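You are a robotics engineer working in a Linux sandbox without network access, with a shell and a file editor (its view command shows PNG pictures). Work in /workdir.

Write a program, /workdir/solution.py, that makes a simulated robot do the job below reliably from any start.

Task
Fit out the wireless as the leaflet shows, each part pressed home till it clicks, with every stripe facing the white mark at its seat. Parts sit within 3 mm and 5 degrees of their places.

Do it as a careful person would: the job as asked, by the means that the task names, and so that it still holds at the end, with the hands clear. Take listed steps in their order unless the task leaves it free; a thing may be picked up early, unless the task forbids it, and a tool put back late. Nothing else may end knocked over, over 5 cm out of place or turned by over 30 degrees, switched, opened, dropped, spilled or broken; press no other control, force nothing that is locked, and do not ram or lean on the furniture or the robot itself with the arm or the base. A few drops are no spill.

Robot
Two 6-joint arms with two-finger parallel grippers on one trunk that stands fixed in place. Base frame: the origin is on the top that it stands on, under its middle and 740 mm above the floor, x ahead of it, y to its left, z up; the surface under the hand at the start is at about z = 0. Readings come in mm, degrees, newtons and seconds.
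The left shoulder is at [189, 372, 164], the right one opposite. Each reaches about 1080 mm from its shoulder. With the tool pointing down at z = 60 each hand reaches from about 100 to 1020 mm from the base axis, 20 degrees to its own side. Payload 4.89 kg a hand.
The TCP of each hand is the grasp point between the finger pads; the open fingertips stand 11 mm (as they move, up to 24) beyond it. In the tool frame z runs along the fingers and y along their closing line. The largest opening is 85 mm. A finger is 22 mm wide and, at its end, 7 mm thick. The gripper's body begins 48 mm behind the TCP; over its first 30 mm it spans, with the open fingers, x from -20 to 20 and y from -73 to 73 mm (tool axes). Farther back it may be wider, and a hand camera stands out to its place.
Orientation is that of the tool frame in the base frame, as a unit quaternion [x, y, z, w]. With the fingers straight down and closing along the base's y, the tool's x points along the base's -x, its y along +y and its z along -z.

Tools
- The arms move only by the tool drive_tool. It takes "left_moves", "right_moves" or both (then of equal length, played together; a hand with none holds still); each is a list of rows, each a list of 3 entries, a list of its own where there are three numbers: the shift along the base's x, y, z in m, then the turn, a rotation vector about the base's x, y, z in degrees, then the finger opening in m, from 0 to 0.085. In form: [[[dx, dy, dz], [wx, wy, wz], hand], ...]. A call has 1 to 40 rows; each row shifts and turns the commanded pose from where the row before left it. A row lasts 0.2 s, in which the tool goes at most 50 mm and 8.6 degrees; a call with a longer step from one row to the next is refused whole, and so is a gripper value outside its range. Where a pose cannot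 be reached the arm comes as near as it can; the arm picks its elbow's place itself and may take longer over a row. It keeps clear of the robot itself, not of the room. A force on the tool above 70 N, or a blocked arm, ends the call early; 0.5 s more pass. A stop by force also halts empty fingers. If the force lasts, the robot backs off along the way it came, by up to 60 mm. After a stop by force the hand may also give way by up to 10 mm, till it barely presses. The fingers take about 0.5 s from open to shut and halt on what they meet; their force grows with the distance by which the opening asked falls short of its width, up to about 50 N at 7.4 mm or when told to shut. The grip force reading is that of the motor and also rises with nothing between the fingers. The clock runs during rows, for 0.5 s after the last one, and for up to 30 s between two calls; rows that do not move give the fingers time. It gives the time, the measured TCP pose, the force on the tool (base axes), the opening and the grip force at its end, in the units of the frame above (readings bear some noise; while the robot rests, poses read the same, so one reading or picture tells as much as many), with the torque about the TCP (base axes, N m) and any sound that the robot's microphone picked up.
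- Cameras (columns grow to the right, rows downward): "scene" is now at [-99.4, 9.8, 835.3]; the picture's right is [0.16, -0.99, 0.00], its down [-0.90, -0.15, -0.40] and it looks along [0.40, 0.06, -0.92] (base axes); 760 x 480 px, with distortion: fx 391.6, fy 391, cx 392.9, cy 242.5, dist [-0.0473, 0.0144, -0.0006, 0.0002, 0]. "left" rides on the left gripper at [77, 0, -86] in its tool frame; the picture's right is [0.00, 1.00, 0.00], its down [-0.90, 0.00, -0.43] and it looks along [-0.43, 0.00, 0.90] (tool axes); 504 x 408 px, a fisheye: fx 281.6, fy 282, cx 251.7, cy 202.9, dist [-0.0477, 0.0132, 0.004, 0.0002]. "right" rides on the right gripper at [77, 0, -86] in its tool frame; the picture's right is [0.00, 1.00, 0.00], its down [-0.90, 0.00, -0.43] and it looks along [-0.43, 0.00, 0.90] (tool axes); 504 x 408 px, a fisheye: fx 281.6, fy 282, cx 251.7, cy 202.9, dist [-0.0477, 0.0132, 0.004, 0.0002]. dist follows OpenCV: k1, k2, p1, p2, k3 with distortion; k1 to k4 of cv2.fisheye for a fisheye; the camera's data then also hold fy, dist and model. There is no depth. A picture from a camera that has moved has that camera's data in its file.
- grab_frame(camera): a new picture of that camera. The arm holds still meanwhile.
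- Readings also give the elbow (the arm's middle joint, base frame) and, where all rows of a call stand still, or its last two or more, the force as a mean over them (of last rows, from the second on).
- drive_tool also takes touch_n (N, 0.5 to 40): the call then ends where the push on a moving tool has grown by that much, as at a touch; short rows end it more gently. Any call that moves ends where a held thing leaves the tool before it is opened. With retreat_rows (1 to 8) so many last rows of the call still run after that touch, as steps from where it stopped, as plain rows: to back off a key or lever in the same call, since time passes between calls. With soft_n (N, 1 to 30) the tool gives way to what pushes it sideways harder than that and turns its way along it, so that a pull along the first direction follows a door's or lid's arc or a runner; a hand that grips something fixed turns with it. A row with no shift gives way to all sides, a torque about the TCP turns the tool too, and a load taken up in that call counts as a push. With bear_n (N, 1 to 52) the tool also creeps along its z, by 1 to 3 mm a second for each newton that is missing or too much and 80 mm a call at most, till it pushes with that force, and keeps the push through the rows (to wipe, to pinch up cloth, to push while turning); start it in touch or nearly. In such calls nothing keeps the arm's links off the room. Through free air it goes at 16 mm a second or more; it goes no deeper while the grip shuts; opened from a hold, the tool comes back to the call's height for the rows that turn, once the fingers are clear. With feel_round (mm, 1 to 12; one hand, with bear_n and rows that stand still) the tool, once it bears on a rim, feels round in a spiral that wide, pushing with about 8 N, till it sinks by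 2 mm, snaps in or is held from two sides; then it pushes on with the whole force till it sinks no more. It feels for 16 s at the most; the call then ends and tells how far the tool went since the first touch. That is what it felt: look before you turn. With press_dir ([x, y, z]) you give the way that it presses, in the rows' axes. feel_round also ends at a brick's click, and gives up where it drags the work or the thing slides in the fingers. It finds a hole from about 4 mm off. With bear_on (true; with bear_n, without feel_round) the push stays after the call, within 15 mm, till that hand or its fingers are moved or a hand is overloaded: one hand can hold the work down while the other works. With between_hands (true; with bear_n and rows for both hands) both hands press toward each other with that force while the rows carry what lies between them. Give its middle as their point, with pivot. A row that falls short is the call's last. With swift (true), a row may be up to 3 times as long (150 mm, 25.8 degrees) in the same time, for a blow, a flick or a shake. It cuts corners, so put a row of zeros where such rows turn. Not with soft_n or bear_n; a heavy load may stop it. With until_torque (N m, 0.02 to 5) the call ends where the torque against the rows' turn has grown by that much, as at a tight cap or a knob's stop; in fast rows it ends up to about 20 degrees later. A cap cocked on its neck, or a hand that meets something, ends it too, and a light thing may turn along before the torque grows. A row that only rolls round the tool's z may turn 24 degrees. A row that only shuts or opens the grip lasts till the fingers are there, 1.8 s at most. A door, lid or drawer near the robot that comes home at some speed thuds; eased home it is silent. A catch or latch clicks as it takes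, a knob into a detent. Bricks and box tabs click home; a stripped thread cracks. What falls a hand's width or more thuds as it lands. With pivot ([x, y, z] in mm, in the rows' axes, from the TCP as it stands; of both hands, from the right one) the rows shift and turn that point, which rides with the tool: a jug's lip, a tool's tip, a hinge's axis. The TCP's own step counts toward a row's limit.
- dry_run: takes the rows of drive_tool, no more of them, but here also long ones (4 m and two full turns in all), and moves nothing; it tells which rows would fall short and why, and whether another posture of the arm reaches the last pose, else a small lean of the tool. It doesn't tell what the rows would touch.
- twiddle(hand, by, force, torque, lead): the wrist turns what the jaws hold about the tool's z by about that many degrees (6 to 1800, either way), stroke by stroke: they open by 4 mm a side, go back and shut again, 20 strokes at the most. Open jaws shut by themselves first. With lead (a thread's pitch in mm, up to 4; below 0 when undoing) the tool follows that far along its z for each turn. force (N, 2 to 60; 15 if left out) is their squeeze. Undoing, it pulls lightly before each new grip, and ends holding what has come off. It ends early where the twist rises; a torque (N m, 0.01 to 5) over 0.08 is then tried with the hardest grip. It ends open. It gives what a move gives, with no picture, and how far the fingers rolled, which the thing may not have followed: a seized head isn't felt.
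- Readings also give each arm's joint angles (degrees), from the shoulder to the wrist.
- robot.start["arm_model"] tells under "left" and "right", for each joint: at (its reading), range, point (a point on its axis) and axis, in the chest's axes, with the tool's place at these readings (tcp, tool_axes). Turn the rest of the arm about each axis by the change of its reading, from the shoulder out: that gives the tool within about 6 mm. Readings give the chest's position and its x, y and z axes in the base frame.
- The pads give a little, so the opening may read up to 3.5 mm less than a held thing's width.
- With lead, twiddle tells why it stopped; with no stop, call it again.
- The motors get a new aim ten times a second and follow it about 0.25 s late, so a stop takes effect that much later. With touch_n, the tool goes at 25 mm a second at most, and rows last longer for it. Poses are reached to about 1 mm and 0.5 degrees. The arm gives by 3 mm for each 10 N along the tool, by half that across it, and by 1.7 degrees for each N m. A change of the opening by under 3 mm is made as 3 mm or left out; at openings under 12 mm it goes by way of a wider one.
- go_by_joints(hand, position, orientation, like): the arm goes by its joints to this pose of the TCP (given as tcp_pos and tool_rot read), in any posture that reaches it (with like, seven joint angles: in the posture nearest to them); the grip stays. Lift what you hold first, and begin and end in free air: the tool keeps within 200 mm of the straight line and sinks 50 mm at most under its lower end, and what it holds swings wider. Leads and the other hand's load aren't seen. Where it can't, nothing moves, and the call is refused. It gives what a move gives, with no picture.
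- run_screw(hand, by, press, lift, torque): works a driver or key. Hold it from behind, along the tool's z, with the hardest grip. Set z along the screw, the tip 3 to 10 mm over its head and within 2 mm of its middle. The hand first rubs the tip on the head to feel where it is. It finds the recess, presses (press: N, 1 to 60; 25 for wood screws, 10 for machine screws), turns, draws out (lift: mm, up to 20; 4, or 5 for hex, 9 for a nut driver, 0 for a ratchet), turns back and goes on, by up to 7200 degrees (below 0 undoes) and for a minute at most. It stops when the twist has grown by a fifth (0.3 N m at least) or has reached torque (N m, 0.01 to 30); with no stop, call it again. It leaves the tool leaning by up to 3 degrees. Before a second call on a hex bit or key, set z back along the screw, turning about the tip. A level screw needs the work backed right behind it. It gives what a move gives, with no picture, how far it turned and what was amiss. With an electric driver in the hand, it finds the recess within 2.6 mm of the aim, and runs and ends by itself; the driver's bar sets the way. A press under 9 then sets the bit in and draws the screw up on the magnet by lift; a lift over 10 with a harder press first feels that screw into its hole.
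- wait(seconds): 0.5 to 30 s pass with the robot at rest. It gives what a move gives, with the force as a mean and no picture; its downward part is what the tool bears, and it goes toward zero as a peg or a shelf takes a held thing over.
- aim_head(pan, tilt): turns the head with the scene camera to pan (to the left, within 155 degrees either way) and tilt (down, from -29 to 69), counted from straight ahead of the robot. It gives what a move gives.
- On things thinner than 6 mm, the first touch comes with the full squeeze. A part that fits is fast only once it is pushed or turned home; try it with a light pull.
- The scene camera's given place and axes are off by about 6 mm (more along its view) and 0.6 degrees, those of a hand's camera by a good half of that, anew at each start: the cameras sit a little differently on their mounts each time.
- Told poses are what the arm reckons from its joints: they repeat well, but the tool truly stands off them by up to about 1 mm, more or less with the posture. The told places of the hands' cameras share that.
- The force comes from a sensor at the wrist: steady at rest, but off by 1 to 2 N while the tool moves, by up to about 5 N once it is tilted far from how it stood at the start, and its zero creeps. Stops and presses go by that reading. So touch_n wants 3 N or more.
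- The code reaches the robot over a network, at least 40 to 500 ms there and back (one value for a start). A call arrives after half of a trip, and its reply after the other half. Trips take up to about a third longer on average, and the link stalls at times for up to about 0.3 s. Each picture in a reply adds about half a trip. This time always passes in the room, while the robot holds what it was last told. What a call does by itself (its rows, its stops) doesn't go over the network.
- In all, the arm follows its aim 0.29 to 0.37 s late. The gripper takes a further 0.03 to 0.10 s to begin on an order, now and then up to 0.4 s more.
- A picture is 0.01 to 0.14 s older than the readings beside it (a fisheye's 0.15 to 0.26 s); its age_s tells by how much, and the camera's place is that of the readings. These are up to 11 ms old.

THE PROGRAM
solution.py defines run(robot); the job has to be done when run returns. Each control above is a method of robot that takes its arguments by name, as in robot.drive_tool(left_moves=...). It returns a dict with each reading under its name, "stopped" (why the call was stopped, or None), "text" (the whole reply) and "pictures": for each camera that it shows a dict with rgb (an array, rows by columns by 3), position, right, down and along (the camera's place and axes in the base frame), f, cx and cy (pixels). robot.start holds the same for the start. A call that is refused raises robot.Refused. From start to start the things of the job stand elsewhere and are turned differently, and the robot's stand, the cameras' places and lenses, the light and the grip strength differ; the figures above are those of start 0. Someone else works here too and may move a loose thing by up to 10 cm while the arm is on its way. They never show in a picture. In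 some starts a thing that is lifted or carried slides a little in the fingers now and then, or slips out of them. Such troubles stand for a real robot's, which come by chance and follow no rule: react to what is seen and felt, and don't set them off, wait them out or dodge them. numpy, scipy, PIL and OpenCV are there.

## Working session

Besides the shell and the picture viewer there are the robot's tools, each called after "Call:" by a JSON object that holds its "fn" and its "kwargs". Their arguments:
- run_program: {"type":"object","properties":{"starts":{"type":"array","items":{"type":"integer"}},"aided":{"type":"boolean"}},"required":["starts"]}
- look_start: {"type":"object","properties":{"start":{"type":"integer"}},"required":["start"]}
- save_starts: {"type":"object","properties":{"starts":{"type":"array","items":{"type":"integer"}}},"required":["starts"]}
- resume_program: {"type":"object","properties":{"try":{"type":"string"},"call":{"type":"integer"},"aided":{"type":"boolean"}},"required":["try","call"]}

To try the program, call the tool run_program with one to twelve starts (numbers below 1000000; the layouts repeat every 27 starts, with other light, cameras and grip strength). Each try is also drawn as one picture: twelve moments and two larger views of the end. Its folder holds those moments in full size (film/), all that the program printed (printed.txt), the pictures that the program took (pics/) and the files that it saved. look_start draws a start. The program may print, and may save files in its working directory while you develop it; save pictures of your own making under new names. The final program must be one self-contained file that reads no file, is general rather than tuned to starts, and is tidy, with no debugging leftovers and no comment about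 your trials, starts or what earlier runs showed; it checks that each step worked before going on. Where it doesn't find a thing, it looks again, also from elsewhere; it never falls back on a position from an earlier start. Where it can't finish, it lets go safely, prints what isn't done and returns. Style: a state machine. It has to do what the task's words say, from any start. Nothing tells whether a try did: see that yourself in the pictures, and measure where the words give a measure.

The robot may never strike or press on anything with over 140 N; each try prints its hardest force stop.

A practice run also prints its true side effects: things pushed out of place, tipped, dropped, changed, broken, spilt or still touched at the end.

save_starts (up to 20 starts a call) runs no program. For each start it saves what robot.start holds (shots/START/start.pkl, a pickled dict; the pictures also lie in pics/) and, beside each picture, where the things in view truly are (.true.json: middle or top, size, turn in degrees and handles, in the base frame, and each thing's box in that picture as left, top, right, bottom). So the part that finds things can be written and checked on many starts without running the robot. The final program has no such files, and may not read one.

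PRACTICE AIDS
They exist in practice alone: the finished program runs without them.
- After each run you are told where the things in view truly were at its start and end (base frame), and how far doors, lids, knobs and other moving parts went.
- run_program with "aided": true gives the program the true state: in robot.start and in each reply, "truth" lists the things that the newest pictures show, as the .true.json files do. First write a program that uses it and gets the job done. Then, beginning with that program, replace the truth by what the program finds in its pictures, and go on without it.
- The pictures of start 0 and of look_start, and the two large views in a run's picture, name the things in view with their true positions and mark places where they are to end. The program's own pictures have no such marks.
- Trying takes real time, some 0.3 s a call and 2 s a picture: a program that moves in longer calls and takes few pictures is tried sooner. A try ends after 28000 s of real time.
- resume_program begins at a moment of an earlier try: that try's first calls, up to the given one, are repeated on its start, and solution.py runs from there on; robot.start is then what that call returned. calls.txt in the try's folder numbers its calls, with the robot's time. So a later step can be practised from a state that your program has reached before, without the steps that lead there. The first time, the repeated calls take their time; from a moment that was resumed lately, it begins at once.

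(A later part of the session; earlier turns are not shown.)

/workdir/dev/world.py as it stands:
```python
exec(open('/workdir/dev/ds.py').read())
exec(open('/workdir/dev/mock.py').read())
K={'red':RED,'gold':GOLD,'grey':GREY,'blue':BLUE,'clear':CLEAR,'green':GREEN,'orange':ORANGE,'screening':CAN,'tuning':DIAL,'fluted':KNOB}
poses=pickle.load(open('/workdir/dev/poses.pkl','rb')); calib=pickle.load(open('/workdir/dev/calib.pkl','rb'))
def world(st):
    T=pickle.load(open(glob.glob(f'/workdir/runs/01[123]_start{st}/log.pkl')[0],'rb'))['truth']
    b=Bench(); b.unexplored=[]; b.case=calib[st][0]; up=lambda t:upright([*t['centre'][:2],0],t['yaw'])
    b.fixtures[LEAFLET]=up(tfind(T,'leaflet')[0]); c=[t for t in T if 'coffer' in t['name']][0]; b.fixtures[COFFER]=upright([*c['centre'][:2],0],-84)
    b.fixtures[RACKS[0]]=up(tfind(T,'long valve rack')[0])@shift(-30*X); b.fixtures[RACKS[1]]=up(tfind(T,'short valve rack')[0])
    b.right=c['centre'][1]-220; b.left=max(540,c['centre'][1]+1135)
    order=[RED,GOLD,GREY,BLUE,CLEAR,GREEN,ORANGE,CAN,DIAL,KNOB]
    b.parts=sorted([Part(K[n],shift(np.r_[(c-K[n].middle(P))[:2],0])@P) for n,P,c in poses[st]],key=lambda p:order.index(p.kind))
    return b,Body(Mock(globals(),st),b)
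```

```bash
cd /workdir && cat src/h_parts.py src/i_bench.py
```

```text
# ---------------------------------------------------------------- the parts

BASE_RADIUS, BASE_LOW, BASE_HIGH, STRIPE_RADIUS = 15.0, 14.0, 34.0, 16.0
BASE = [(0, 4), (3, 4), (3, 10.5), (BASE_LOW, 10.5), (BASE_LOW, BASE_RADIUS), (BASE_HIGH, BASE_RADIUS)]
BASE_RIMS = [(BASE_LOW, BASE_RADIUS, -1), (BASE_HIGH, BASE_RADIUS, 0)]


@dataclass(eq=False)
class Kind:
    """A kind of part. Its frame stands at its foot, with z to its top and the stripe toward -y."""
    name: str
    colour: str
    outline: list  # height and radius, from the foot up
    rims: list  # height, radius and the way that the face beside it looks (0 for a change of colour)
    hold: float  # height of the TCP when it is held from above
    lean: float = 90.0  # of its axis above the level, as it rests on the bench
    striped: bool = True
    bore: float = 0.0  # radius of the opening in its foot

    def __post_init__(self):
        self.heights, self.radii = np.array(self.outline, float).T
        self.length, self.radius = self.heights[-1], self.radii.max()
        self.plugs, self.lies = self.outline[:len(BASE)] == BASE, self.lean < 45
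        self.crown = self.heights[self.radii > 4.5][-1]  # where its body ends, below any cap

    def radius_at(self, height):
        return np.interp(height, self.heights + 1e-6 * np.arange(len(self.heights)), self.radii, 0, 0)

    def width_at(self, low, high):
        """Its greatest width between two heights."""
        return 2 * self.radius_at(np.linspace(low, high, 16)).max()

    def resting(self, x, y, yaw, slope=0.0):
        """Its pose on the bench, with its middle over x, y and its top (or its x) toward yaw and raised by slope."""
        if not self.lies:
            return upright([x, y, 0], yaw)
        lean = np.radians(self.lean + slope)
        axis = heading(yaw) * np.cos(lean) + Z * np.sin(lean)
        rise = np.max(self.radii * np.cos(lean) - (self.heights - self.length / 2) * np.sin(lean))
        return frame([x, y, rise], axis, Z) @ shift(-Z * self.length / 2)

    def middle(self, pose):
        return transform(pose, Z * self.length / 2)

    def end_for_end(self, pose):
        return pose @ shift(Z * self.length) @ turn(X * 180)

    @cached_property
    def slabs(self):
        """Cylinders (low, high, radius) that hold it."""
        cuts = [0.0]
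        for height in np.arange(1.0, self.length):
            if np.ptp(self.radius_at(np.arange(cuts[-1] + 0.5, height + 1))) > 3 and height - cuts[-1] > 3:
                cuts.append(height)
        cuts.append(self.length)
        return [(low, high, self.width_at(low + 0.5, high - 0.5) / 2) for low, high in zip(cuts, cuts[1:])]

    def solids(self, pose):
        return [cylinder(pose, *slab) for slab in self.slabs]

    def balls(self, pose):
        """Balls that fill it."""
        heights = np.linspace(min(12, self.length / 2), max(self.length - 12, self.length / 2), 6)
        radii = [self.width_at(height - 8, height + 8) / 2 + 1 for height in heights]
        return np.column_stack([transform(pose, heights[:, None] * Z), radii])

    def cover(self, low, high, inset=2.5):
        """Points within its side view between two heights, counted from its middle."""
        points = patch((low + inset, high - inset), (-24, 24), 3)
        return points[np.abs(points[:, 1]) < self.radius_at(points[:, 0]) - inset] - [self.length / 2, 0]

    def flanks(self, low, high, beyond=5.0):
        heights = np.arange(low, high, 4)
        radii = self.radius_at(heights) + beyond
        return np.concatenate([np.stack([heights, side * radii], 1) for side in (-1, 1)]) - [self.length / 2, 0]

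    @cached_property
    def pattern(self):
        """How it looks on a map."""
        if not self.lies:
            inside = np.concatenate([ring(share * self.radius, 12) for share in (0.3, 0.5, 0.8)])
            around = np.concatenate([ring(self.radius + 5), ring(self.radius + 12)])
            mark = patch((0, 0), (-4, -13), 1.5) if self.striped else inside
            return [(inside, self.colour, 0.8 if self.striped else 0.5), (mark, DARK + " gold grey", 0.5),
                    (around, self.colour, -0.8)]
        low, half = BASE_HIGH if self.plugs else 0.0, self.length / 2
        around = np.concatenate([self.flanks(low + 2, self.crown), patch((self.crown + 5 - half,) * 2, (-10, 10))])
        if not self.plugs:
            around = np.concatenate([around, patch((-5 - half,) * 2, (-16, 16))])
            return [(self.cover(0, self.crown), self.colour, 1.0), (around, self.colour + " black", -0.6)]
        return [(self.cover(low, self.crown), self.colour, 0.6), (around, self.colour, -0.4),
                (self.cover(BASE_LOW, BASE_HIGH), "black", 0.4), (self.flanks(BASE_LOW, BASE_HIGH), "black", -0.15)]

    def edges(self, eye):
        """Points on the edges that an eye (in its frame) sees, and the way along the edge at each."""
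        away, side = np.hypot(eye[0], eye[1]), bearing(eye)
        heights = np.arange(BASE_LOW + 2 if self.plugs else 2, self.crown - 1, 2.5)
        radii = self.radius_at(heights)
        slopes = self.radius_at(heights + 0.5) - self.radius_at(heights - 0.5)
        cosines = (radii + slopes * (eye[2] - heights)) / away
        keep = (np.abs(cosines) < 0.9) & (np.abs(slopes) < 1.2)
        points, ways = [], []
        for sign in (-1, 1) if self.lies else ():
            out = heading(side + sign * np.degrees(np.arccos(cosines[keep])))
            points.append(out * radii[keep, None] + Z * heights[keep, None])
            ways.append(out * slopes[keep, None] + Z)
        for height, radius, facing in self.rims:
            out = heading(side + np.arange(0, 360, 10))
            near = (out @ eye - radius) / away
            seen = (near > 0) != (facing * (eye[2] - height) > 0)
            out = out[seen & ((np.abs(near) > 0.35) | (not self.lies))]
            points.append(out * radius + Z * height)
            ways.append(np.cross(Z, out))
        if self.bore and eye[2] < -0.2 * away:
            out = heading(np.arange(0, 360, 10.0))
            points.append(out * self.bore)
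            ways.append(np.cross(Z, out))
        return np.concatenate(points), np.concatenate(ways)


def valve(name, colour, bulb, cap, hold, lean):
    top = bulb[-1][0]
    return Kind(name, colour, BASE + bulb + [(top, 3.3), (top + 7, 3.3)] * cap, BASE_RIMS, hold, lean)


def coil(name, colour):
    return Kind(name, colour, BASE + [(34, 14.2), (62, 14.2), (66, 13.5)], BASE_RIMS + [(66, 13.5, 1)], 67, -3)


RED = valve("red valve", "red", [(34, 14.7), (74, 14.7), (79, 13.2), (82, 10.3), (84, 5)], True, 80, -1)
GOLD = valve("gold valve", "gold", [(34, 14.7), (82, 14.7), (87, 13.2), (90, 10.3), (92, 5)], True, 88, -1)
GREY = valve("grey valve", PALE, [(34, 14.6), (66, 18.2), (73, 18.3), (78, 16.8), (84, 12.3), (87, 11.7),
                                  (96, 11.5), (98, 9), (99, 5)], True, 83, 3)
BLUE = valve("blue valve", "blue", [(34, 14.3), (66, 17.7), (76, 18.1), (80, 17), (86, 12), (89, 11.3),
                                    (99, 11.2), (102, 7)], False, 84, 3)
CLEAR = valve("clear valve", PALE, [(34, 14.3), (72, 19.3), (85, 19.6), (89, 18), (95, 13), (98, 12),
                                    (109, 11.8), (112, 7)], False, 92, 5)
GREEN, ORANGE = coil("green coil", "green"), coil("orange coil", "orange")
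CAN = Kind("can", PALE, [(0, 22), (73, 22), (75, 21)], [(0, 22, -1), (0, 22, 0), (74.5, 21.5, 1), (74.5, 21.5, 0)],
           75, 0, striped=False, bore=20.0)
DIAL = Kind("dial", "cream", [(0, 24), (3, 24), (3, 14.6), (21, 14.6)], [(0, 24, -1), (3, 24, 1), (21, 14.6, 1)], 29)
KNOB = Kind("knob", "brown", [(0, 13), (18, 13)], [(0, 13, -1), (18, 13, 1)], 28, striped=False)

RESTING_SLACK = {True: (1.2, 6, 6, 8, 2), False: (5, 5, 0.2, 0.2, 0.2)}  # for lying and for standing parts


def fit_outline(kind, sightings, guess, slack, reach=3.0):
    """Fits the part's edges to views, each given with the pose of the frame that the part is fixed in.

    The slack is how far the guess may be off along its axes and about its x and y. Returns the pose in that
    frame and the share of the edge points that found an edge.
    """
    pivot = shift(Z * kind.length / 2)
    pose, moved, share = guess, np.zeros(5), 0.0
    offsets = np.linspace(-3, 3, 25)
    for blur in reach * np.geomspace(1, 0.01, 16):
        rows, targets, weights, hits = [], [], [], []
        for view, holder in sightings:
            place = holder @ pose
            points, ways = kind.edges(transform(inverse(place), view.eye))
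            world = transform(place, points)
            pixels = view.project(world)
            distance = np.linalg.norm(world - view.eye, axis=1)
            clear = view.camera.sees(pixels, 6) & (lookup(view.blocked, pixels, cv2.INTER_NEAREST) > distance + 20)
            if clear.sum() < 8:
                continue
            points, ways, world, pixels = points[clear], ways[clear], world[clear], pixels[clear]
            normals = unit(view.project(transform(place, points + 0.1 * ways)) - pixels)[:, ::-1] * [1, -1]
            pulls = np.stack([np.sum((view.project(world + axis) - pixels) * normals, 1) for axis in place[:3, :3].T], 1)
            twists = np.cross(points - pivot[:3, 3], pulls)[:, :2] * np.pi / 180
            spread = max(1.1, blur * view.camera.focal[0] / distance.mean())
            along = pixels[:, None] + normals[:, None] * (offsets * spread)[:, None]
            step = lookup(view.colours, along + 0.75 * normals[:, None]) - lookup(view.colours, along - 0.75 * normals[:, None])
            strength = np.sum(step ** 2, 2)
            votes = (strength / (1 + strength / 2500)) ** 1.5 * np.exp(-offsets ** 2 / 2) + 1e-3
            rows.append(np.concatenate([pulls, twists], 1))
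            targets.append(votes @ offsets * spread / votes.sum(1) * 1.4)
            middle = strength[:, 9:16].max(1)
            weights.append(middle / (middle + 120) / spread ** 2)
            hits.append((middle > 60) & (middle > 0.7 * strength[:, 4:21].max(1)))
        if not rows:
            return guess, 0.0
        rows, targets, weights = np.concatenate(rows), np.concatenate(targets), np.concatenate(weights)
        prior = 4 / np.square(slack)
        change = np.linalg.solve(rows.T * weights @ rows + np.diag(prior), rows.T * weights @ targets - prior * moved)
        moved += change
        pose = pose @ pivot @ shift(change[:3]) @ turn([*change[3:], 0]) @ inverse(pivot)
        share = np.concatenate(hits).mean()
    return pose, share


def colour_fit(kind, views, pose):
    """The share of a long part's side that has the right colours in the views."""
    heights = np.arange(BASE_LOW + 3 if kind.plugs else 4, kind.crown - 5, 5.0)[:, None, None]
    on_base, fits = kind.plugs & (heights[..., 0] < BASE_HIGH), []
    for view in views:
        out = heading(bearing(transform(inverse(pose), view.eye)) + np.arange(-40, 41, 20))
        points = transform(pose, out * kind.radius_at(heights) + heights * Z)
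        shares = colour_shares(lookup(view.tones, view.project(points)))
        fits += list(np.where(on_base, shares["black"], sum(shares[name] for name in kind.colour.split()))[view.shows(points)])
    return sum(fits) / max(len(fits), 15)


def fit_resting(kind, views, guess):
    """The pose of a part on the bench, from a guess that may be some way off along its axis."""
    sightings = [(view, np.eye(4)) for view in views]
    fits = [fit_outline(kind, sightings, guess @ shift(Z * along), RESTING_SLACK[kind.lies])
            for along in ((0, -6, 6) if kind.lies else (0,))]
    return max(fits, key=lambda fit: fit[1])


def mouth_darkness(view, pose):
    """How much darker than the wood a can's foot end looks."""
    disc = np.column_stack([np.concatenate([ring(8, 8), ring(14, 12)]), np.zeros(20)])
    return -np.median(lookup(view.tones, view.project(transform(pose, disc)))[:, 0])


def shows_anode(view, pose):
    """Whether a pale valve is darker along its middle than at its flanks, as only the clear one is."""
    middle = transform(pose, np.arange(56, 78, 2.0)[:, None] * Z)
    side = unit(np.cross(view.eye - pose[:3, 3], pose[:3, 2]))
    core, flanks = (np.median(lookup(view.tones, view.project(middle + np.multiply.outer(offsets, side)[:, None]))[..., 0])
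                    for offsets in ([-2, 0, 2], [-13, -10, 10, 13]))
    return core - flanks < -0.07


def shade_round(view, pose, angles):
    """The brightness of a base at these angles round its axis."""
    points = heading(angles) * STRIPE_RADIUS + np.arange(17.0, 31.5, 1.5)[:, None, None] * Z
    return np.median(lookup(view.grey, view.project(transform(pose, points))), 0)


def stripe_in(shades):
    """The index at which a stripe stands out most from shades taken a degree apart, and by how much it does."""
    core, flank = np.convolve(shades, np.ones(11) / 11, "same"), np.convolve(shades, np.ones(5) / 5, "same")
    contrast = core[15:-15] - np.maximum(flank[2:-28], flank[28:-2])
    best = 15 + contrast.argmax()
    near = np.arange(best - 13, best + 14)
    weights = np.clip(shades[near] - core[best] + 0.7 * contrast.max(), 0, 0.5 * abs(contrast.max())) + 1e-9
    return near @ weights / weights.sum(), contrast.max()


def dial_turned(view, pose):
    """The dial's pose, turned so that its -y lies along the black stripe; and how plainly that shows."""
    stripe = np.array([[0, -r, 21.3] for r in np.arange(1.5, 13.0)] + [[0, -r, 4.0] for r in np.arange(17, 23.0)])

    def contrast(yaws, offsets, inside, outside):
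        across = np.add.outer(offsets, [-outside, -inside, inside, outside])
        local = stripe + across[..., None, None] * X
        points = transform(pose, np.einsum("aij,bcdj->abcdi", spins(yaws)[:, :3, :3], local))
        a, b, c, d = np.moveaxis(lookup(view.grey, view.project(points)), 2, 0)
        return np.sqrt(np.maximum(a - b, 0) * np.maximum(d - c, 0)).mean(2).max(1)

    yaws = np.arange(0, 360, 4.0)
    plain = contrast(yaws, np.array([-1.0, 0, 1]), 0.8, 3.2)
    yaws = yaws[plain.argmax()] + np.arange(-14, 14.1, 0.5)
    fine = contrast(yaws, np.arange(-2, 2.1, 0.1), 1.1, 2.1)
    best = np.average(yaws, weights=np.maximum(fine - 0.9 * fine.max(), 1e-9))
    return pose @ turn(Z * best), plain.max()


# ---------------------------------------------------------------- the bench

WHOLE_BENCH = (-45, 790, -900, 900)
WORLD = np.eye(4)


def rack(count):
    """A rack with so many holes; its frame stands at one of the middle ones."""
    holes = (np.arange(count) - 1) * 60.0
    inside, rims, spare = (np.concatenate([ring(radius, 6, (x, 0)) for x in xs]) for radius, xs in
                           ((6, holes), (15, holes), (4, [holes[0] - 60, holes[-1] + 60])))
    top = border(count * 30 - 8, 20) + [holes.mean(), 0]
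    return Fixture([(inside, DARK, 1.0), (rims, DARK, -0.8), (spare, DARK, -0.2), (top, "rack", 0.2), (top, WOODEN, 0.1)],
                   22.0, np.arange(0, 180, 4.0), lambda pose: [box(pose, [holes.mean(), 0, 11], [count * 60 - 5, 50, 22])])


def leaflet_solids(pose):
    board = pose @ shift([0, -96, 0]) @ turn(X * -27)
    return [box(board, [0, 48, 150], [424, 100, 300]), box(pose, [0, 0, 0], [424, 196, 12])]


@dataclass(eq=False)
class Fixture:
    """A thing on the bench that is to be left alone."""
    pattern: list
    height: float  # at which it is mapped
    yaws: np.ndarray
    solids: callable


LEAFLET = Fixture([(patch((-200, 200), (-90, -50), 13), PALE + " black", 0.3),
                   (patch((-205, 205), (-93, -93), 10), PALE, 0.5), (patch((-205, 205), (-108, -102), 6), PALE, -0.5),
                   (np.concatenate([patch((x, x), (-92, -72)) for x in (-204, 204)]), PALE, 0.3),
                   (np.concatenate([patch((x, x), (-92, -72)) for x in (-222, 222)]), WOODEN, 0.3)],
                  2.0, np.arange(-130, -49, 4.0), leaflet_solids)
COFFER = Fixture([(patch((-62, 62), (-37, 37), 12), "red brown", 1.0), (border(80, 55), "red", -0.6)],
                 55.0, np.arange(0, 180, 10.0), lambda pose: [box(pose, [0, 0, 35], [160, 110, 70])])
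RACKS = [rack(4), rack(3)]


def case_solids(pose):
    return ([box(pose, [0, 0, PLATE / 2], [318, 188, PLATE])]
            + [cylinder(pose @ shift([x, y, 0]), PLATE, SOCKET_TOP, 19) for x, y in SOCKETS]
            + [cylinder(pose @ shift([x, y, 0]), PLATE, 66, 5) for x, y in SHAFTS])


@dataclass(eq=False)
class Part:
    kind: Kind
    pose: np.ndarray = None  # where it was last seen to rest; None while it is held or lost
    score: float = 0.0  # how plainly it was seen there
    seat: np.ndarray = None  # its pose in the case's frame, once it is seated
    mouth_known: bool = False  # whether the foot of a can's pose is surely its open end

    @property
    def middle(self):
        return self.kind.middle(self.pose)

    def distance(self, point):
        return 150.0 if self.pose is None else np.linalg.norm(self.middle - point)

    def seen_at(self, pose, score):
        self.mouth_known &= self.distance(self.kind.middle(pose)) < 25
        turned = self.mouth_known and pose[:3, 2] @ self.pose[:3, 2] < 0
        self.pose, self.score = self.kind.end_for_end(pose) if turned else pose, score


class Bench:
    """What is known of the bench and the things on it."""

    def __init__(self):
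        self.right, self.left, self.back = -540.0, 540.0, 680.0
        self.unexplored = [box(WORLD, [670, 0, 135], [400, 3000, 270]), box(WORLD, [0, 0, 0], [3000, 3000, 140])]
        self.case, self.fixtures, self.parts, self.beyond = None, {}, [], []

    def make_room_for(self, balls):
        """Widens the room so that it holds these balls, which are known to stand free."""
        low, high = bounds(balls)
        self.right, self.left = min(self.right, low[1] - 16), max(self.left, high[1] + 16)
        self.back = max(self.back, high[0] + 16)

    def tall_things(self):
        """The boxes that may hide a part."""
        case = [] if self.case is None else case_solids(self.case)[:1]
        return case + [thing.solids(pose)[0] for thing, pose in self.fixtures.items() if thing not in RACKS]

    def things(self, but=()):
        solids = [] if self.case is None else case_solids(self.case)
        for thing, pose in self.fixtures.items():
            solids += thing.solids(pose)
        for part in self.parts:
            pose = part.pose if part.seat is None else self.case @ part.seat
            if pose is not None and part not in but:
                solids += part.kind.solids(pose)
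        return solids

    def walls(self):
        size = [4000, 4000, 4000]
        return [box(WORLD, centre, size) for centre in ([0, 0, -2000], [0, self.right - 2000, 0],
                                                        [0, self.left + 2000, 0], [self.back + 2000, 0, 0])]

    def solids(self, but=()):
        return self.walls() + self.unexplored + self.things(but)

    def find_edges(self, chart):
        """Widens the room to the sides as far as the chart shows the wooden top."""
        front = (chart.cells[0, :, 0] > 150) & (chart.cells[0, :, 0] < 520)
        seen = chart.seen[:, front].sum(1)
        wooden = chart.layer("wood rack")[:, front].sum(1) / np.maximum(seen, 1)
        gain = np.cumsum(np.where(seen > 10, wooden - 0.45, -0.2))
        ys = chart.cells[:, 0, 1]
        right, left = ys[np.argmin(np.where(ys < 0, gain, np.inf))], ys[np.argmax(np.where(ys > 0, gain, -np.inf))]
        self.right, self.left = min(self.right, right + 10), max(self.left, left - 10)
        self.beyond = [box(WORLD, [0, y, 0], [4000, 2000, 1000]) for y in (right - 985, left + 985)]

    def find_fixtures(self, views, things):
        self.fixtures = {}
        for thing in things:
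            chart = Map(views, thing.height, WHOLE_BENCH, 4, self.tall_things())
            if thing is LEAFLET:
                self.find_edges(chart)
            else:
                chart.erase(self.things() + self.beyond, 1.0)
            score, (x, y, yaw) = chart.best(thing.pattern, 8 if thing in RACKS else 12, thing.yaws)
            if score > 0.5:
                self.fixtures[thing] = upright([x, y, 0], yaw)

    def find_parts(self, views, area, wanted, blank=()):
        """Sets the poses of those of the wanted parts that the views show, the plainest first, and returns them."""
        chart = Map(views, 18.0, area, 2.5, self.tall_things())
        chart.erase(self.things(but=wanted) + column("left") + column("right") + MAST + self.beyond + list(blank))
        wanted, found = list(wanted), []

        def look_for(kind):
            hints = [part.pose for part in wanted if part.kind is kind and part.pose is not None]
            return search(kind, chart, views, hints)

        best = {kind: look_for(kind) for kind in {part.kind for part in wanted}}
        while wanted:
            kind = max(best, key=lambda kind: best[kind][0] * (1.0 if kind.lies else 0.6))
            score, pose = best.pop(kind)
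            part = min((part for part in wanted if part.kind is kind), key=lambda part: part.distance(kind.middle(pose)))
            wanted.remove(part)
            if score > (0.7 if part.distance(kind.middle(pose)) < 25 or part.pose is None else 0.95):
                part.seen_at(pose, score)
                found.append(part)
                chart.erase([cylinder(pose, 0, kind.length, kind.radius)], 3.0)
            for other in {part.kind for part in wanted}:
                if other is kind or np.linalg.norm(other.middle(best[other][1]) - kind.middle(pose)) < 75:
                    best[other] = look_for(other)
        return found

    def loose_parts(self):
        return [part for part in self.parts if part.seat is None]

    def find_parts_near(self, view, point, reach=150.0, blank=()):
        wanted = [part for part in self.loose_parts() if part.distance(point) <= reach]
        area = (point[0] - reach, point[0] + reach, point[1] - reach, point[1] + reach)
        return self.find_parts([view], area, wanted, blank)


def search(kind, chart, views, hints):
    """The best score for this kind of part, by its colours and its outline, and the pose that has it.

    The hints are poses at which such a part was seen before.
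    """
    def judge(guess, trust, colour_score=None):
        near = best_views(views, transform(guess, [0 * Z, Z * kind.length]), 2)
        pose, share = fit_resting(kind, near, guess)
        if colour_score is None:
            place = [*kind.middle(pose)[:2], bearing(pose[:3, 2 if kind.lies else 0])]
            colour_score = chart.scores(kind.pattern, np.array([place]))[0]
        score = colour_score + trust * share * (colour_score > 0.15)
        if kind in (GREY, CLEAR) and shows_anode(near[0], pose) != (kind is CLEAR):
            score -= 0.5
        if kind is DIAL:
            pose, contrast = dial_turned(near[0], pose)
            score += min(contrast, 0.4) - 0.15
        return score, pose

    score, place = chart.best(kind.pattern, 7, np.arange(0, 360, 12.0) if kind.lies or kind.striped else np.array([0, 15.0]))
    plainest = judge(kind.resting(*place), 0.5, score) if score > 0.3 else (score, kind.resting(*place))
    return max([plainest] + [judge(hint, 0.8) for hint in hints], key=lambda each: each[0])


def best_views(views, points, count):
    """The views that show the points best: from near by and from above."""
    def flaw(view):
        sight = view.eye - points.mean(0)
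        return np.linalg.norm(sight) + 4 * angle_between(sight, Z) + 1000 * np.mean(~view.shows(points))

    return sorted(views, key=flaw)[:count]
```

```bash
cd /workdir && cat src/k_lookout.py src/d_camera.py; sed -n 1,45p src/g_case.py
```

```text
# ---------------------------------------------------------------- looking round

SURVEY_HEIGHT = 370.0
FROM_ABOVE = np.concatenate([[-Z], leaning(15, range(0, 360, 60)), leaning(30, range(30, 360, 60))])
FROM_ABOVE_COSTS = 30 * angle_between(FROM_ABOVE, -Z)


class Lookout:
    """Takes the hand cameras where they are needed, and keeps what is known of the bench up to date."""

    def __init__(self, body, bench):
        self.body, self.bench, self.prints = body, bench, []

    def view_of(self, target, distances, sights=FROM_ABOVE, costs=FROM_ABOVE_COSTS, arms=None):
        goals = self.body.viewpoints(arms or self.body.arms, target, distances, sights, costs)
        return self.body.look(self.body.travel_to_any(goals, rest=3))

    def tour(self):
        """Views that between them show the whole bench, each taken where it adds most to those before."""
        body, solids = self.body, self.bench.solids()
        cells = grid(np.arange(0, 661, 30), np.arange(-780, 781, 30), 20).reshape(-1, 3)
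        need = np.where(np.abs(cells[:, 1]) < 660, 2.0, 0.7)

        def worth(eye):
            return np.clip((55 - angle_between(eye - cells, Z)) / 20, 0, 1)

        views, options = [body.look(arm) for arm in body.arms], []
        for arm, view in zip(body.arms, views):
            need -= np.minimum(need, view.shows(cells) * worth(view.eye))
            dx, dy, dyaw = body.rng.uniform(-1, 1, 3) * [20, 40, 20]
            poses = np.array([frame([x + dx, arm.side * y + dy, SURVEY_HEIGHT], -Z, heading(yaw + dyaw))
                              for x in (160, 250, 340, 430) for y in range(-40, 700, 90) for yaw in range(0, 360, 45)])
            q = arm.reach(poses)
            fingers = View(arm.camera, view.picture, place_balls(arm.pose, hand_balls(arm.width))[0]).blocked < 160
            for i in in_order(arm.travel_cost(q), lambda batch: arm.fits(q[batch], solids, TRANSIT_GAP)):
                eye = poses[i] @ arm.camera.mount
                links = np.concatenate([link_balls(arm.hand, q[i])[0], COLUMN_BALLS])
                shown = arm.camera.would_show(eye, cells, links, fingers)
                options.append((arm, poses[i], q[i], shown * worth(eye[:3, 3])))
        for _ in range(11):
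            gains = [np.minimum(shown, need).sum() / (1 + arm.travel_cost(q) / 2500) for arm, _, q, shown in options]
            if max(gains, default=0) < 15:
                break
            arm, pose, _, _ = options.pop(int(np.argmax(gains)))
            try:
                body.travel(arm, pose)
            except NoWay:
                continue
            views.append(body.look(arm))
            need -= np.minimum(need, views[-1].shows(cells) * worth(views[-1].eye))
        return views

    def calibrate(self):
        """Has each camera look at the sockets, turned three ways, and corrects its seat. Returns the views."""
        body, bench, views = self.body, self.bench, []
        for arm in body.arms:
            goals = list(itertools.islice(body.viewpoints([arm], bench.case[:3, 3] + 60 * Z, [250], FROM_ABOVE, FROM_ABOVE_COSTS), 60))
            for roll in (0, -120, 120):
                goals.sort(key=lambda goal: abs(arm.reach(goal[1])[0, 5] - roll)
                           + 2 * angle_between(goal[1][:3, :3] @ arm.camera.line_of_sight, -Z))
                views.append(body.look(body.travel_to_any(goals, rest=3)))
        case = fit_case(views, bench.case, [socket_landmark(*socket) for socket in SOCKETS], [], 26, calibrate=True)
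        if case is None:
            raise Trouble("the sockets were not made out")
        bench.case, self.prints = case, learn_prints(views, case, case_solids(case)[1:])
        return views

    def landmarks(self):
        """What can be seen of the case's marks, and what may stand in front of them."""
        bench = self.bench
        seated = [part for part in bench.parts if part.seat is not None]
        free = [socket for socket in SOCKETS if not any(np.allclose(part.seat[:2, 3], socket) for part in seated)]
        solids = [solid for part in seated for solid in part.kind.solids(bench.case @ part.seat)]
        solids += [box(bench.case, [x, y, PLATE + 6], [28, 28, 12]) for x, y in SOCKETS]
        return self.prints + [socket_landmark(*socket) for socket in free], solids

    def case_stayed(self, view, held=()):
        """Whether the view shows the case about where it was, or shows too little to tell; its pose is refined."""
        marks, solids = self.landmarks()
        solids += list(held)
        if sum(mark.in_sight(view, self.bench.case, solids) for mark in marks) < 3:
            return True
        case = fit_case([view], self.bench.case, marks, solids, 6)
        if case is not None:
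            self.bench.case = case
        return case is not None

    def find_case_again(self):
        """Finds the case anew, from above, after it was moved."""
        bench = self.bench
        x, y, yaw = *bench.case[:2, 3], bearing(bench.case[:3, 0])
        arms = [arm for arm in self.body.arms if not len(arm.load)]
        for offset in ([0, 0, 0], [-60, 70, 0], [-60, -70, 0]):
            view = self.view_of(np.array([x, y, PLATE]) + offset, [350], arms=arms)
            chart = Map([view], PLATE, (x - 340, x + 340, y - 340, y + 340), 5)
            place = chart.best(CASE_PATTERN, 15, yaw + np.arange(-64, 65, 8))[1]
            before, bench.case = bench.case, upright([place[0], place[1], 0], place[2])
            case = fit_case([view], bench.case, *self.landmarks(), 26)
            bench.case = before if case is None else case
            if case is not None:
                return
        raise Trouble("the case was not found again")

    def find_mouth(self, can):
        """Looks at a can's ends, and turns its pose so that the open one is its foot."""
        darkness = []
        for end in sorted((can.pose, CAN.end_for_end(can.pose)), key=lambda end: np.linalg.norm(end[:2, 3] - [300, 0])):
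            side = bearing(-end[:3, 2]) + np.array([0, -25, 25])
            sights = np.concatenate([leaning(lean, side) for lean in (40, 30, 22)])
            try:
                view = self.view_of(end[:3, 3], [200, 250], sights, np.repeat([0, 300, 900], 3))
            except NoWay:
                continue
            if can not in self.bench.find_parts_near(view, can.middle):
                raise Lost("the can is not where it was")
            end = can.pose if can.pose[:3, 2] @ end[:3, 2] > 0 else CAN.end_for_end(can.pose)
            darkness.append((mouth_darkness(view, end), end))
            if not 0.2 < darkness[-1][0] < 0.9:
                break
        if not darkness:
            raise Trouble("the can's ends can't be looked at")
        dark, end = max(darkness, key=lambda each: each[0])
        can.pose, can.mouth_known = end if dark > 0.45 or len(darkness) > 1 else CAN.end_for_end(end), True


# ---------------------------------------------------------------- cameras

def picture_pose(picture):
    return frame(picture["position"], picture["along"], picture["right"])


class Camera:
    """The fisheye on a hand. Its true seat is the told one times a correction."""

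    CLEAR_SIGHT = unit([0.0, -0.25, 1.0])  # the middle of what the fingers leave free

    def __init__(self, picture, tool):
        self.focal = np.array([picture["f"], picture["fy"]])
        self.centre = np.array([picture["cx"], picture["cy"]])
        self.dist = np.array(picture["dist"], float)
        self.shape = picture["rgb"].shape[:2]
        self.mount = inverse(tool) @ picture_pose(picture)
        self.correction = np.eye(4)
        self.line_of_sight = self.mount[:3, :3] @ self.CLEAR_SIGHT

    def stretch(self, angle):
        k, t = self.dist, angle * angle
        return 1 + t * (k[0] + t * (k[1] + t * (k[2] + t * k[3])))

    def pixels(self, local):
        across = np.hypot(local[..., 0], local[..., 1]) + 1e-9
        angle = np.minimum(np.arctan2(across, local[..., 2]), 1.7)
        return local[..., :2] * (angle * self.stretch(angle) / across)[..., None] * self.focal + self.centre

    def sees(self, pixels, border=3):
        """Whether the pixels lie in the picture, short of its black corners."""
        inside = np.all((pixels > border) & (pixels < np.array(self.shape[::-1]) - 1 - border), -1)
        return inside & (np.linalg.norm(pixels - self.centre, axis=-1) < 290 - border)

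    def would_show(self, pose, points, balls, masked):
        """Whether from this pose the points would show, past the balls and outside the masked pixels."""
        offset, centres = points - pose[:3, 3], balls[:, :3] - pose[:3, 3]
        pixels, along = self.pixels(offset @ pose[:3, :3]), unit(offset) @ centres.T
        hidden = (along > 0) & (np.sum(centres ** 2, 1) - along ** 2 < balls[:, 3] ** 2)
        return self.sees(pixels) & ~hidden.any(1) & (lookup(masked.view(np.uint8), pixels, cv2.INTER_NEAREST) == 0)

    def aims(self, target, distances, sights, yaws):
        """Tool poses that have the target in clear sight, along each of the lines of sight."""
        sight = frame(self.mount[:3, 3], self.line_of_sight, X)
        lines = np.array([frame(target - distance * unit(line), line) for distance in distances for line in sights])
        return (lines[:, None] @ spins(yaws) @ inverse(sight)).reshape(-1, 4, 4)


class View:
    """A picture, with the distance at which the robot blocks the sight at each pixel."""

    def __init__(self, camera, picture, robot_balls):
        self.camera, self.picture = camera, picture
        self.rgb, self.told = picture["rgb"], picture_pose(picture)
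        self.blocked = self.shadow(np.concatenate([robot_balls, COLUMN_BALLS]))

    @property
    def pose(self):
        return self.told @ self.camera.correction

    @property
    def eye(self):
        return self.pose[:3, 3]

    def project(self, points):
        pose = self.pose
        return self.camera.pixels((points - pose[:3, 3]) @ pose[:3, :3])

    def shadow(self, balls):
        depth = np.full(self.camera.shape, 5000, np.uint16)
        offset = balls[:, :3] - self.eye
        distance, pixels = np.linalg.norm(offset, axis=1), self.project(balls[:, :3])
        for i in np.argsort(balls[:, 3] - distance):
            if distance[i] > balls[i, 3] + 10 and offset[i] @ self.pose[:3, 2] > 0:
                size = self.camera.focal[0] * np.arcsin((balls[i, 3] + 1.5) / distance[i]) * 1.05 + 1
                cv2.circle(depth, pixels[i].round().astype(int).tolist(), int(size), int(distance[i]), -1)
        return depth

    def shows(self, points, pixels=None):
        """Whether the points are in the picture and not behind the robot."""
        pixels = self.project(points) if pixels is None else pixels
        blocked = lookup(self.blocked, pixels, cv2.INTER_NEAREST)
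        return self.camera.sees(pixels) & (blocked > np.linalg.norm(points - self.eye, axis=-1))

    @cached_property
    def grey(self):
        return np.log(self.rgb.mean(2, dtype=np.float32) + 20)

    @cached_property
    def colours(self):
        """Brightness, redness and blueness of each pixel, smoothed for finding edges."""
        return cv2.GaussianBlur(self.rgb @ np.float32([[0.25, 1, 0], [0.25, -1, -1], [0.25, 0, 1]]), (0, 0), 0.7)

    @cached_property
    def tones(self):
        """Log brightness, redness and blueness of each pixel, less those of the bench's wood near it."""
        tones = np.log(self.rgb + np.float32(6)) @ np.float32([[1 / 3, 1, 0], [1 / 3, -1, -1], [1 / 3, 0, 1]])
        bench = grid(np.arange(0, 680, 20), np.arange(-600, 600, 20))
        samples = lookup(tones, self.project(bench))[self.shows(bench)]
        samples = samples[np.all(np.abs(samples - WOOD_TONES) < [1.0, 0.14, 0.12], 1)]
        usual = np.median(samples, 0) if len(samples) > 10 else WOOD_TONES
        wood, small = usual, cv2.resize(tones, None, fx=0.25, fy=0.25, interpolation=cv2.INTER_AREA)
        for limits, blur in (([1.0, 0.08, 0.11], 16), ([0.9, 0.055, 0.09], 9), ([0.8, 0.045, 0.08], 5)):
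            mask = np.all(np.abs(small - wood) < limits, 2, keepdims=True).astype(np.float32)
            sums = cv2.GaussianBlur(np.concatenate([small * mask, mask], 2), (0, 0), blur)
            wood = (sums[..., :3] + 0.03 * wood) / (sums[..., 3:] + 0.03)
        glare = (self.rgb[..., :1] > 250) & (tones[..., 2:] < usual[2] + 0.1)  # wood too bright to tell its tones
        return (tones - cv2.resize(wood.astype(np.float32), tones.shape[1::-1])) * np.where(glare, np.float32(0.3), 1)


WOOD_TONES = np.array([4.95, 0.2, -0.32])


def lookup(image, pixels, how=cv2.INTER_LINEAR):
    """The image's values at pixels of any shape."""
    count = pixels.size // 2
    rows = np.zeros((count // 512 + 1, 512, 2), np.float32)
    rows.reshape(-1, 2)[:count] = pixels.reshape(-1, 2)
    values = cv2.remap(image, rows, None, how, borderMode=cv2.BORDER_REPLICATE)
    return values.reshape((-1,) + image.shape[2:])[:count].reshape(pixels.shape[:-1] + image.shape[2:])


# ---------------------------------------------------------------- the case, and the cameras' true seats

PLATE, SOCKET_TOP = 50.0, 65.0
SOCKETS = [(x, 52.0) for x in (-120.0, -60.0, 0.0, 60.0, 120.0)] + [(-120.0, -40.0), (120.0, -40.0)]
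SHAFTS = [(0.0, -40.0), (-60.0, -45.0), (60.0, -45.0)]
PRINTS = ([(x, 20.0, 10, 7) for x, _ in SOCKETS[:5]]  # middle and half size of the labels on the plate
          + [(-120.0, -79.0, 19, 6), (120.0, -79.0, 21, 6), (-60.0, -69.0, 20, 6), (60.0, -69.0, 18, 6),
             (0.0, -72.0, 7, 7), (0.0, -15.0, 22, 8)])
GRAIN = 0.5
CASE_PATTERN = [(patch((-145, 145), (-80, 80), 20), "black grey brown", 0.4),
                (border(170, 105), "wood rack cream", 0.4), (border(152, 87), "wood rack cream", -0.4),
                (np.concatenate([ring(9, 4, socket) for socket in SOCKETS]), "brown", 0.2)]


@dataclass
class Landmark:
    centre: np.ndarray
    image: np.ndarray

    def points(self, reach=0.0):
        half_y, half_x = (np.array(self.image.shape) - 1) / 2 * GRAIN + reach
        return self.centre + grid(np.arange(-half_x, half_x + 0.1, GRAIN), np.arange(-half_y, half_y + 0.1, GRAIN))

    def in_sight(self, view, case, solids):
        points = transform(case, self.points()[::6, ::6].reshape(-1, 3))
        steep = angle_between(view.eye - points.mean(0), Z) < 52
        return steep and view.shows(points).all() and not any(solid.hides(view.eye, points).any() for solid in solids)

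    def spot(self, view, case, reach):
        """The pixel at which the view shows this mark, or None."""
        around = lookup(view.grey, view.project(transform(case, self.points(reach))))
        fit = cv2.matchTemplate(around, self.image, cv2.TM_CCOEFF_NORMED)
        row, col = np.unravel_index(fit.argmax(), fit.shape)
        if fit.max() < 0.65 or not (0 < row < len(fit) - 1 and 0 < col < len(fit) - 1):
            return None
        offset = np.array([col + summit(fit[row, col - 1:col + 2]), row + summit(fit[row - 1:row + 2, col]), 0])
        return view.project(transform(case, self.centre + offset * GRAIN - [reach, reach, 0]))


def summit(three):
    """Where the parabola through three values has its top, counted from the middle one."""
    return (three[0] - three[2]) / (2 * (three[0] - 2 * three[1] + three[2]) - 1e-9)
```

```bash
cd /workdir && cat dev/mocktest.py; cat dev/summ.py; cat dev/ed.py; ls dev; cat build.py
```

```text
import sys
_a=sys.argv[1:]; sys.argv=sys.argv[:1]
exec(open('/workdir/dev/world.py').read())
import collections
rng=np.random.default_rng(int(_a[1]) if len(_a)>1 else 0)
Bench.find_parts_near=lambda self,view,point,*a,**k:[p for p in self.loose_parts() if p.pose is not None]
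Hold.refit=lambda self,*a:True
Job.centre_key=lambda self:None
Lookout.case_stayed=lambda *a:True
class V: pass
Body.look=lambda self,arm:(setattr(self.robot,'t',self.robot.t+1),V())[1]
mouth_darkness=lambda *a:rng.choice([0,1.])
_take=take
def take(body,arm,kind,grip,from_top):
    body.robot.hold[arm.hand]=grip.width-.4; return _take(body,arm,kind,grip,from_top)
def measure(body,hold):
    present(body,hold)
    for r in (SHOWN_ROLLS[::-1] if hold.arm.roll>0 else SHOWN_ROLLS): body.roll(hold.arm,r); body.look(hold.arm)
    if hold.kind.striped:
        body.roll(hold.arm,rng.uniform(-165,165))
        if not hold.stripe_known: hold.pose=hold.pose@turn(Z*rng.uniform(0,360)); hold.stripe_known=True
dial_turned=lambda views,pose:(pose,1)
fit_outline=lambda k,s,p,*a,**kw:(p,1)
shade_round=lambda v,p,a:np.zeros(len(a))
def lower(self): self.body.feel(self.hold.arm,self.over_seat(0),5); self.body.heard='snap'; self.free_force=np.zeros(3); return self.press
Job.lower=lower
import os
if os.environ.get('DBG'):
    _r=Body.route
    def route(self,arm,goal,mind):
        w=_r(self,arm,goal,mind)
        if w is None:
            b=arm.balls(np.array([arm.q,goal])); S=self.bench.solids(); bb=arm.balls(joint_line(arm.q,goal,80)); __builtins__.print(np.round(arm.spare_room(bb,S)),np.round(solid_gap(bb[:,41:],S)),np.round(solid_gap(bb[:,3:41],S)),self.bench.right)
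            __builtins__.print('noroute',arm.hand,mind,np.round(arm.q),np.round(goal),np.round(tool_poses(arm.hand,goal)[0,:3,3]),np.round(arm.spare_room(b,S)),np.round(solid_gap(b[:,41:],S)),np.round(ball_gap(b,arm.other.balls())),np.round(arm.other.q))
        return w
    Body.route=route
    _t=Body.travel
    def travel(self,arm,goal,*a,**k):
        try: return _t(self,arm,goal,*a,**k)
        except NoWay:
            q=joint_angles(arm.hand,goal); __builtins__.print('noway',arm.hand,np.round(q),np.round(ball_gap(arm.balls(q),arm.other.balls())),np.round(arm.other.q)); raise
    Body.travel=travel
cpu=collections.Counter(); cnt=collections.Counter(); sim=collections.Counter()
_p=print
for st in eval(_a[0]):
    b,body=world(st); job=Job(body.robot); job.bench,job.body=b,body; job.lookout=Lookout(body,b); msgs=[]
    for a in body.arms: b.make_room_for(a.balls()[0]); body.glide(a,shift(Z*(370-a.pose[2,3]))@a.pose)
    state=job.next_step; t0=time.process_time(); print=lambda *a:None
    while state:
        n=state.__name__; t=time.process_time(); s=body.robot.t
        if n in('pass_back','lay_down'): msgs.append(f'{job.step.kind.name}:{n}')
        if n=='search': msgs.append('SEARCH'); job.part.pose=keep; job.troubles+=3; state=job.approach; continue
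        if job.part is not None and job.part.pose is not None: keep=job.part.pose
        try: state=state()
        except Trouble as e:
            msgs.append(f'{job.step.kind.name}:{n}:{e}'); job.troubles+=1
            job.stuck=state if isinstance(e,NoWay) else None
            if isinstance(e,Lost): job.lose_part()
            state=job.finish if job.troubles>10 else job.recover
        cpu[n]+=time.process_time()-t; cnt[n]+=1; sim[n]+=body.robot.t-s
    print=_p; print(st,f't{body.robot.t:.0f} cpu{time.process_time()-t0:.0f}',[s.kind.name for s in job.undone],[f'{m} x{c}' if c>1 else m for m,c in collections.Counter(msgs).items()],flush=True)
print({n:(cnt[n],round(cpu[n]/cnt[n],2),round(sim[n]/cnt[n],1)) for n in cnt})
import sys,glob,re
for d in sorted(sum([glob.glob(f'/workdir/runs/{a}*') for a in sys.argv[1:]],[])):
    print('==',d.split('/')[-1]); line=''; n='0'; last=None
    for l in open(d+'/trace.txt'):
        l=l.rstrip()
        m=re.match(r'\[(\d+)s cpu\d+ #(\d+)\] (\w+) ?(.*)',l)
        if m:
            n=m[2]
            if m[3]=='next_step':
                if line: print(line)
                line=f'{m[4][:6]:6s} #{n}'; last=None
            elif m[3] in('pass_back','lay_down','search','tamp'): line+=' '+m[3].upper()
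        elif l.startswith('stripes'): x=re.search(r'expected (\S+) seen (\S+) (\S+)',l); line+=f' s{x[3]}' if float(x[3])<.6 or abs(float(x[2])-float(x[1]))>8 else ' s'
        elif l.startswith('key '): line+=' k'+l.split()[1]
        elif l.startswith('keymid'): line+=' K'+l.split()[1]
        elif l.startswith('  sight'): line+=' v'+l.split()[1] if float(l.split()[1])<.55 else ''
        elif 'TEXT' in l or l.startswith('cwd'): pass
        elif l.startswith('align'): line+=' a'+l.split()[1]
        elif l.startswith('felt'): line+=' felt'+re.sub(r' +',' ',l[4:])
        elif l.startswith('misfit'): line+=' m'+l.split()[1] if float(l.split()[1])>.5 else ''
        elif l.startswith('touch'): line+=' h'+l.split()[2]
        elif l.startswith('  push'):
            if 'snap' in l: line+=' F'+re.findall(r'-?[\d.]+',l.split('[')[1])[2]
        elif l.startswith('inspect ') : line+=' i'+l.split(']')[1].strip()+('/'+l.split('[')[0].split()[-1] if float(l.split('[')[0].split()[-1])<.6 else '')
        elif 'TRUTH' in l: x=list(map(float,re.findall(r'-?[\d.]+',l))); line+=f' T{x[3]:+.0f}'+(f' OFF{x[:3]} tilt{x[4]}' if max(map(abs,x[:2]))>2 or abs(x[2])>1.1 or x[4]>1 else '')
        elif l!=last: line+=f' |#{n} '+l.strip()[:120]+'|'; last=l
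    print(line)
def sub(p,a,b,n=1):
    p='/workdir/'+p; s=open(p).read(); assert s.count(a)>=1,(p,a); assert n==0 or s.count(a)==1,('ambiguous',a); open(p,'w').write(s.replace(a,b))
def cut(p,a,b,new):
    """replace from a up to (not including) b"""
    p='/workdir/'+p; s=open(p).read(); i=s.index(a); j=s.index(b,i+1) if b else len(s); open(p,'w').write(s[:i]+new+s[j:])
an_dry.py
an_dry2.py
calib.pkl
camx.py
collect1.py
ds.py
ed.py
exp_base.py
exp_dry3.py
force_old.txt
harness.py
herr.py
kin0.py
mock.py
mocktest.py
poses.pkl
rl.py
show.py
slides.py
stripe_set.py
summ.py
t1.py
t2.py
world.py
yerr.py
"""build.py final | build.py dev [ONLY list]"""
import glob,sys
text=''.join(open(p).read() for p in sorted(glob.glob('/workdir/src/*.py')))
if sys.argv[1]=='final': text=''.join(l for l in text.splitlines(True) if '# DEV' not in l)
else: text+='\nONLY = '+(sys.argv[2] if len(sys.argv)>2 else 'None')+'\n'+open('/workdir/dev/harness.py').read()
open('/workdir/solution.py','w').write(text.rstrip()+'\n')
```

```bash
cd /workdir && cat dev/harness.py; cat dev/mock.py; cat dev/world.py | head -60
```

```text
# ================= development harness (not part of the final program)
import pickle, time, resource, os
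_look = Body.look
LOG = []
TRUTH = {}
def _state(): return getattr(Job, 'now', '')
def look(self, arm):
    reply = self.robot.grab_frame(camera=arm.hand); picture = reply["pictures"][arm.hand]
    balls = np.concatenate([each.balls(tool=hand_balls(each.width))[0] for each in self.arms])
    job = Job.me; hold = job.hold
    LOG.append(dict(hand=arm.hand, state=_state(), step=job.step and job.step.kind.name, picture={k: v for k, v in picture.items() if k != 'rgb'}, balls=balls.astype(np.float32),
                    tools={a.hand: a.pose.copy() for a in self.arms}, correction=arm.camera.correction.copy(), truth=reply.get('truth'), case=job.bench.case,
                    hold=hold and (hold.arm.hand, hold.kind.name, hold.pose.copy()), part=job.part and job.part.pose))
    Job.truth = reply.get('truth') or []
    view = View(arm.camera, picture, balls); view.n = len(LOG) - 1
    return view
Body.look = look
_rows = Body.run_rows
def run_rows(self, arm, steps, rest=2, **o):
    real = self.robot.drive_tool
    def drive(**k):
        r = real(**k); Job.t = r['time']
        if r.get('heard') and 'snap' not in str(r['heard']): print('   HEARD', r['heard'], r['time'])
        if r['stopped'] and 'touch_n' not in k and 'bear_n' not in k: print('   STOP', r['stopped'][:160], r['time'])
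        if 'short' in r['text']:
            print('   SHORT', [l for l in r['text'].splitlines() if 'short' in l][0][:300], np.round(r['left_joint angles']), np.round(r['right_joint angles']), r['left_tcp_pos'], r['right_tcp_pos'])
        if 'feel_round' in k or 'until_torque' in k: print('   TEXT', r['stopped'], [l for l in r['text'].splitlines() if not l.startswith(('left_', 'right_', 'chest', 'head', 'time'))])
        return r
    class R: drive_tool = staticmethod(drive)
    keep, self.robot = self.robot, R
    try: return _rows(self, arm, steps, rest, **o)
    finally: self.robot = keep
Body.run_rows = run_rows
def _wrap(name):
    f = getattr(Job, name)
    def g(self):
        Job.now = name
        if name == 'next_step' or VERBOSE: print(f'[{getattr(Job, "t", 0):.0f}s cpu{time.process_time():.0f} #{len(LOG)}] {name}', (self.to_do[0].kind.name if self.to_do else '') if name == 'next_step' else '')
        out = f(self)
        if name == 'inspect' or (name == 'come_over_seat' and VERBOSE):
            ts = [t for t in Job.truth if self.step.kind.name.split()[0] in t['name'] and 'tilt' in t and 'rack' not in t['name']]
            cs = [t for t in Job.truth if 'case' in t['name']]
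            if ts and cs and name == 'inspect':
                C = upright([*cs[0]['centre'][:2], 0], cs[0]['yaw']); t = min(ts, key=lambda t: np.linalg.norm(transform(inverse(C), t['centre'])[:2] - self.step.foot[:2]))
                print('   TRUTH', np.round(transform(inverse(C), t['centre']) - self.step.foot - Z * self.step.kind.length / 2, 1), 'yaw', wrap(t['yaw'] - cs[0]['yaw']), 'tilt', t['tilt'])
        return out
    g.__name__ = name
    setattr(Job, name, g)
VERBOSE = True
for _n in ('start survey next_step search approach grasp pass_to_top pass_back measure lay_down come_over_seat lower feel_round align press tamp inspect recover finish').split(): _wrap(_n)
def run(robot):
    import sys, builtins
    np.set_printoptions(suppress=True, linewidth=200)
    out = open('trace.txt', 'w', buffering=1); real = builtins.print
    def pr(*a, **k):
        real(*a, **k, file=out)
        if str(a[0]).startswith('Not done'): real(str(a[0])[:110])
    globals()['print'] = pr
    Job.me = job = Job(robot)
    ST = int(os.getcwd().split('start')[-1]) if 'start' in os.getcwd() else -1; print('cwd', os.getcwd())
    if os.path.exists('/workdir/dev/force.py'): exec(open('/workdir/dev/force.py').read(), globals() | locals())
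    elif ONLY: job.to_do = [STEPS[i] for i in ONLY]
    try: job.run()
    finally:
        pickle.dump(LOG, open('log.pkl', 'wb'))
        real('end', getattr(Job, 't', 0), 'cpu', round(time.process_time()), 'MB', resource.getrusage(0).ru_maxrss // 1024)
"""kinematic stand-in for the robot (no pictures)"""
import pickle,json,numpy as np
from scipy.spatial.transform import Rotation as Rot
class Mock:
    class Refused(Exception): pass
    def __init__(s,S,start,truth=None):
        s.S=S; s.start=pickle.load(open(f'/workdir/shots/{start}/start.pkl','rb')); s.r=dict(s.start); s.t=0; s.truth=truth or json.load(open(f'/workdir/shots/{start}/pics/000_scene.true.json'))['things']
        s.pose={}; s.mount={}; s.calls=0; s.hold={}
        for h in('left','right'):
            P=np.eye(4); P[:3,3]=s.start[h+'_tcp_pos']; P[:3,:3]=Rot.from_quat(s.start[h+'_tool_rot']).as_matrix(); s.pose[h]=P
            s.mount[h]=np.linalg.inv(P)@S['picture_pose'](s.start['pictures'][h])
    def drive_tool(s,left_moves=None,right_moves=None,**k):
        s.r=dict(s.r); s.r['stopped']=None; s.calls+=1
        for h,rows in(('left',left_moves),('right',right_moves)):
            if not rows: continue
            assert len(rows)<=40
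            P=s.pose[h]
            for d,w,o in rows:
                assert np.linalg.norm(d)<=.05 and (np.linalg.norm(w)<=8.6 or np.linalg.norm(w)<=24 and np.linalg.norm(d)<1e-6),(d,w)
                P=P.copy(); P[:3,3]+=np.array(d)*1000; P[:3,:3]=Rot.from_rotvec(w,degrees=True).as_matrix()@P[:3,:3]; s.t+=.2
            s.t+=.8; s.pose[h]=P; q=s.S['joint_angles'](h,P)[0]; assert not np.isnan(q[0]),P
            s.r[h+'_tcp_pos']=P[:3,3]; s.r[h+'_tool_rot']=Rot.from_matrix(P[:3,:3]).as_quat(); s.r[h+'_joint angles']=np.insert(q,2,0); s.r[h+'_width']=o*1000 if o>0 else s.hold[h]
        s.r['time']=s.t
        return s.r
    def grab_frame(s,camera):
        C=s.pose[camera]@s.mount[camera]; p=dict(s.start['pictures'][camera]); p.update(position=C[:3,3],right=C[:3,0],down=C[:3,1],along=C[:3,2]); s.t+=1
        return dict(pictures={camera:p},truth=s.truth)
exec(open('/workdir/dev/ds.py').read())
exec(open('/workdir/dev/mock.py').read())
K={'red':RED,'gold':GOLD,'grey':GREY,'blue':BLUE,'clear':CLEAR,'green':GREEN,'orange':ORANGE,'screening':CAN,'tuning':DIAL,'fluted':KNOB}
poses=pickle.load(open('/workdir/dev/poses.pkl','rb')); calib=pickle.load(open('/workdir/dev/calib.pkl','rb'))
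def world(st):
    T=pickle.load(open(glob.glob(f'/workdir/runs/01[123]_start{st}/log.pkl')[0],'rb'))['truth']
    b=Bench(); b.unexplored=[]; b.case=calib[st][0]; up=lambda t:upright([*t['centre'][:2],0],t['yaw'])
    b.fixtures[LEAFLET]=up(tfind(T,'leaflet')[0]); c=[t for t in T if 'coffer' in t['name']][0]; b.fixtures[COFFER]=upright([*c['centre'][:2],0],-84)
    b.fixtures[RACKS[0]]=up(tfind(T,'long valve rack')[0])@shift(-30*X); b.fixtures[RACKS[1]]=up(tfind(T,'short valve rack')[0])
    b.right=c['centre'][1]-220; b.left=max(540,c['centre'][1]+1135)
    order=[RED,GOLD,GREY,BLUE,CLEAR,GREEN,ORANGE,CAN,DIAL,KNOB]
    b.parts=sorted([Part(K[n],shift(np.r_[(c-K[n].middle(P))[:2],0])@P) for n,P,c in poses[st]],key=lambda p:order.index(p.kind))
    return b,Body(Mock(globals(),st),b)
```

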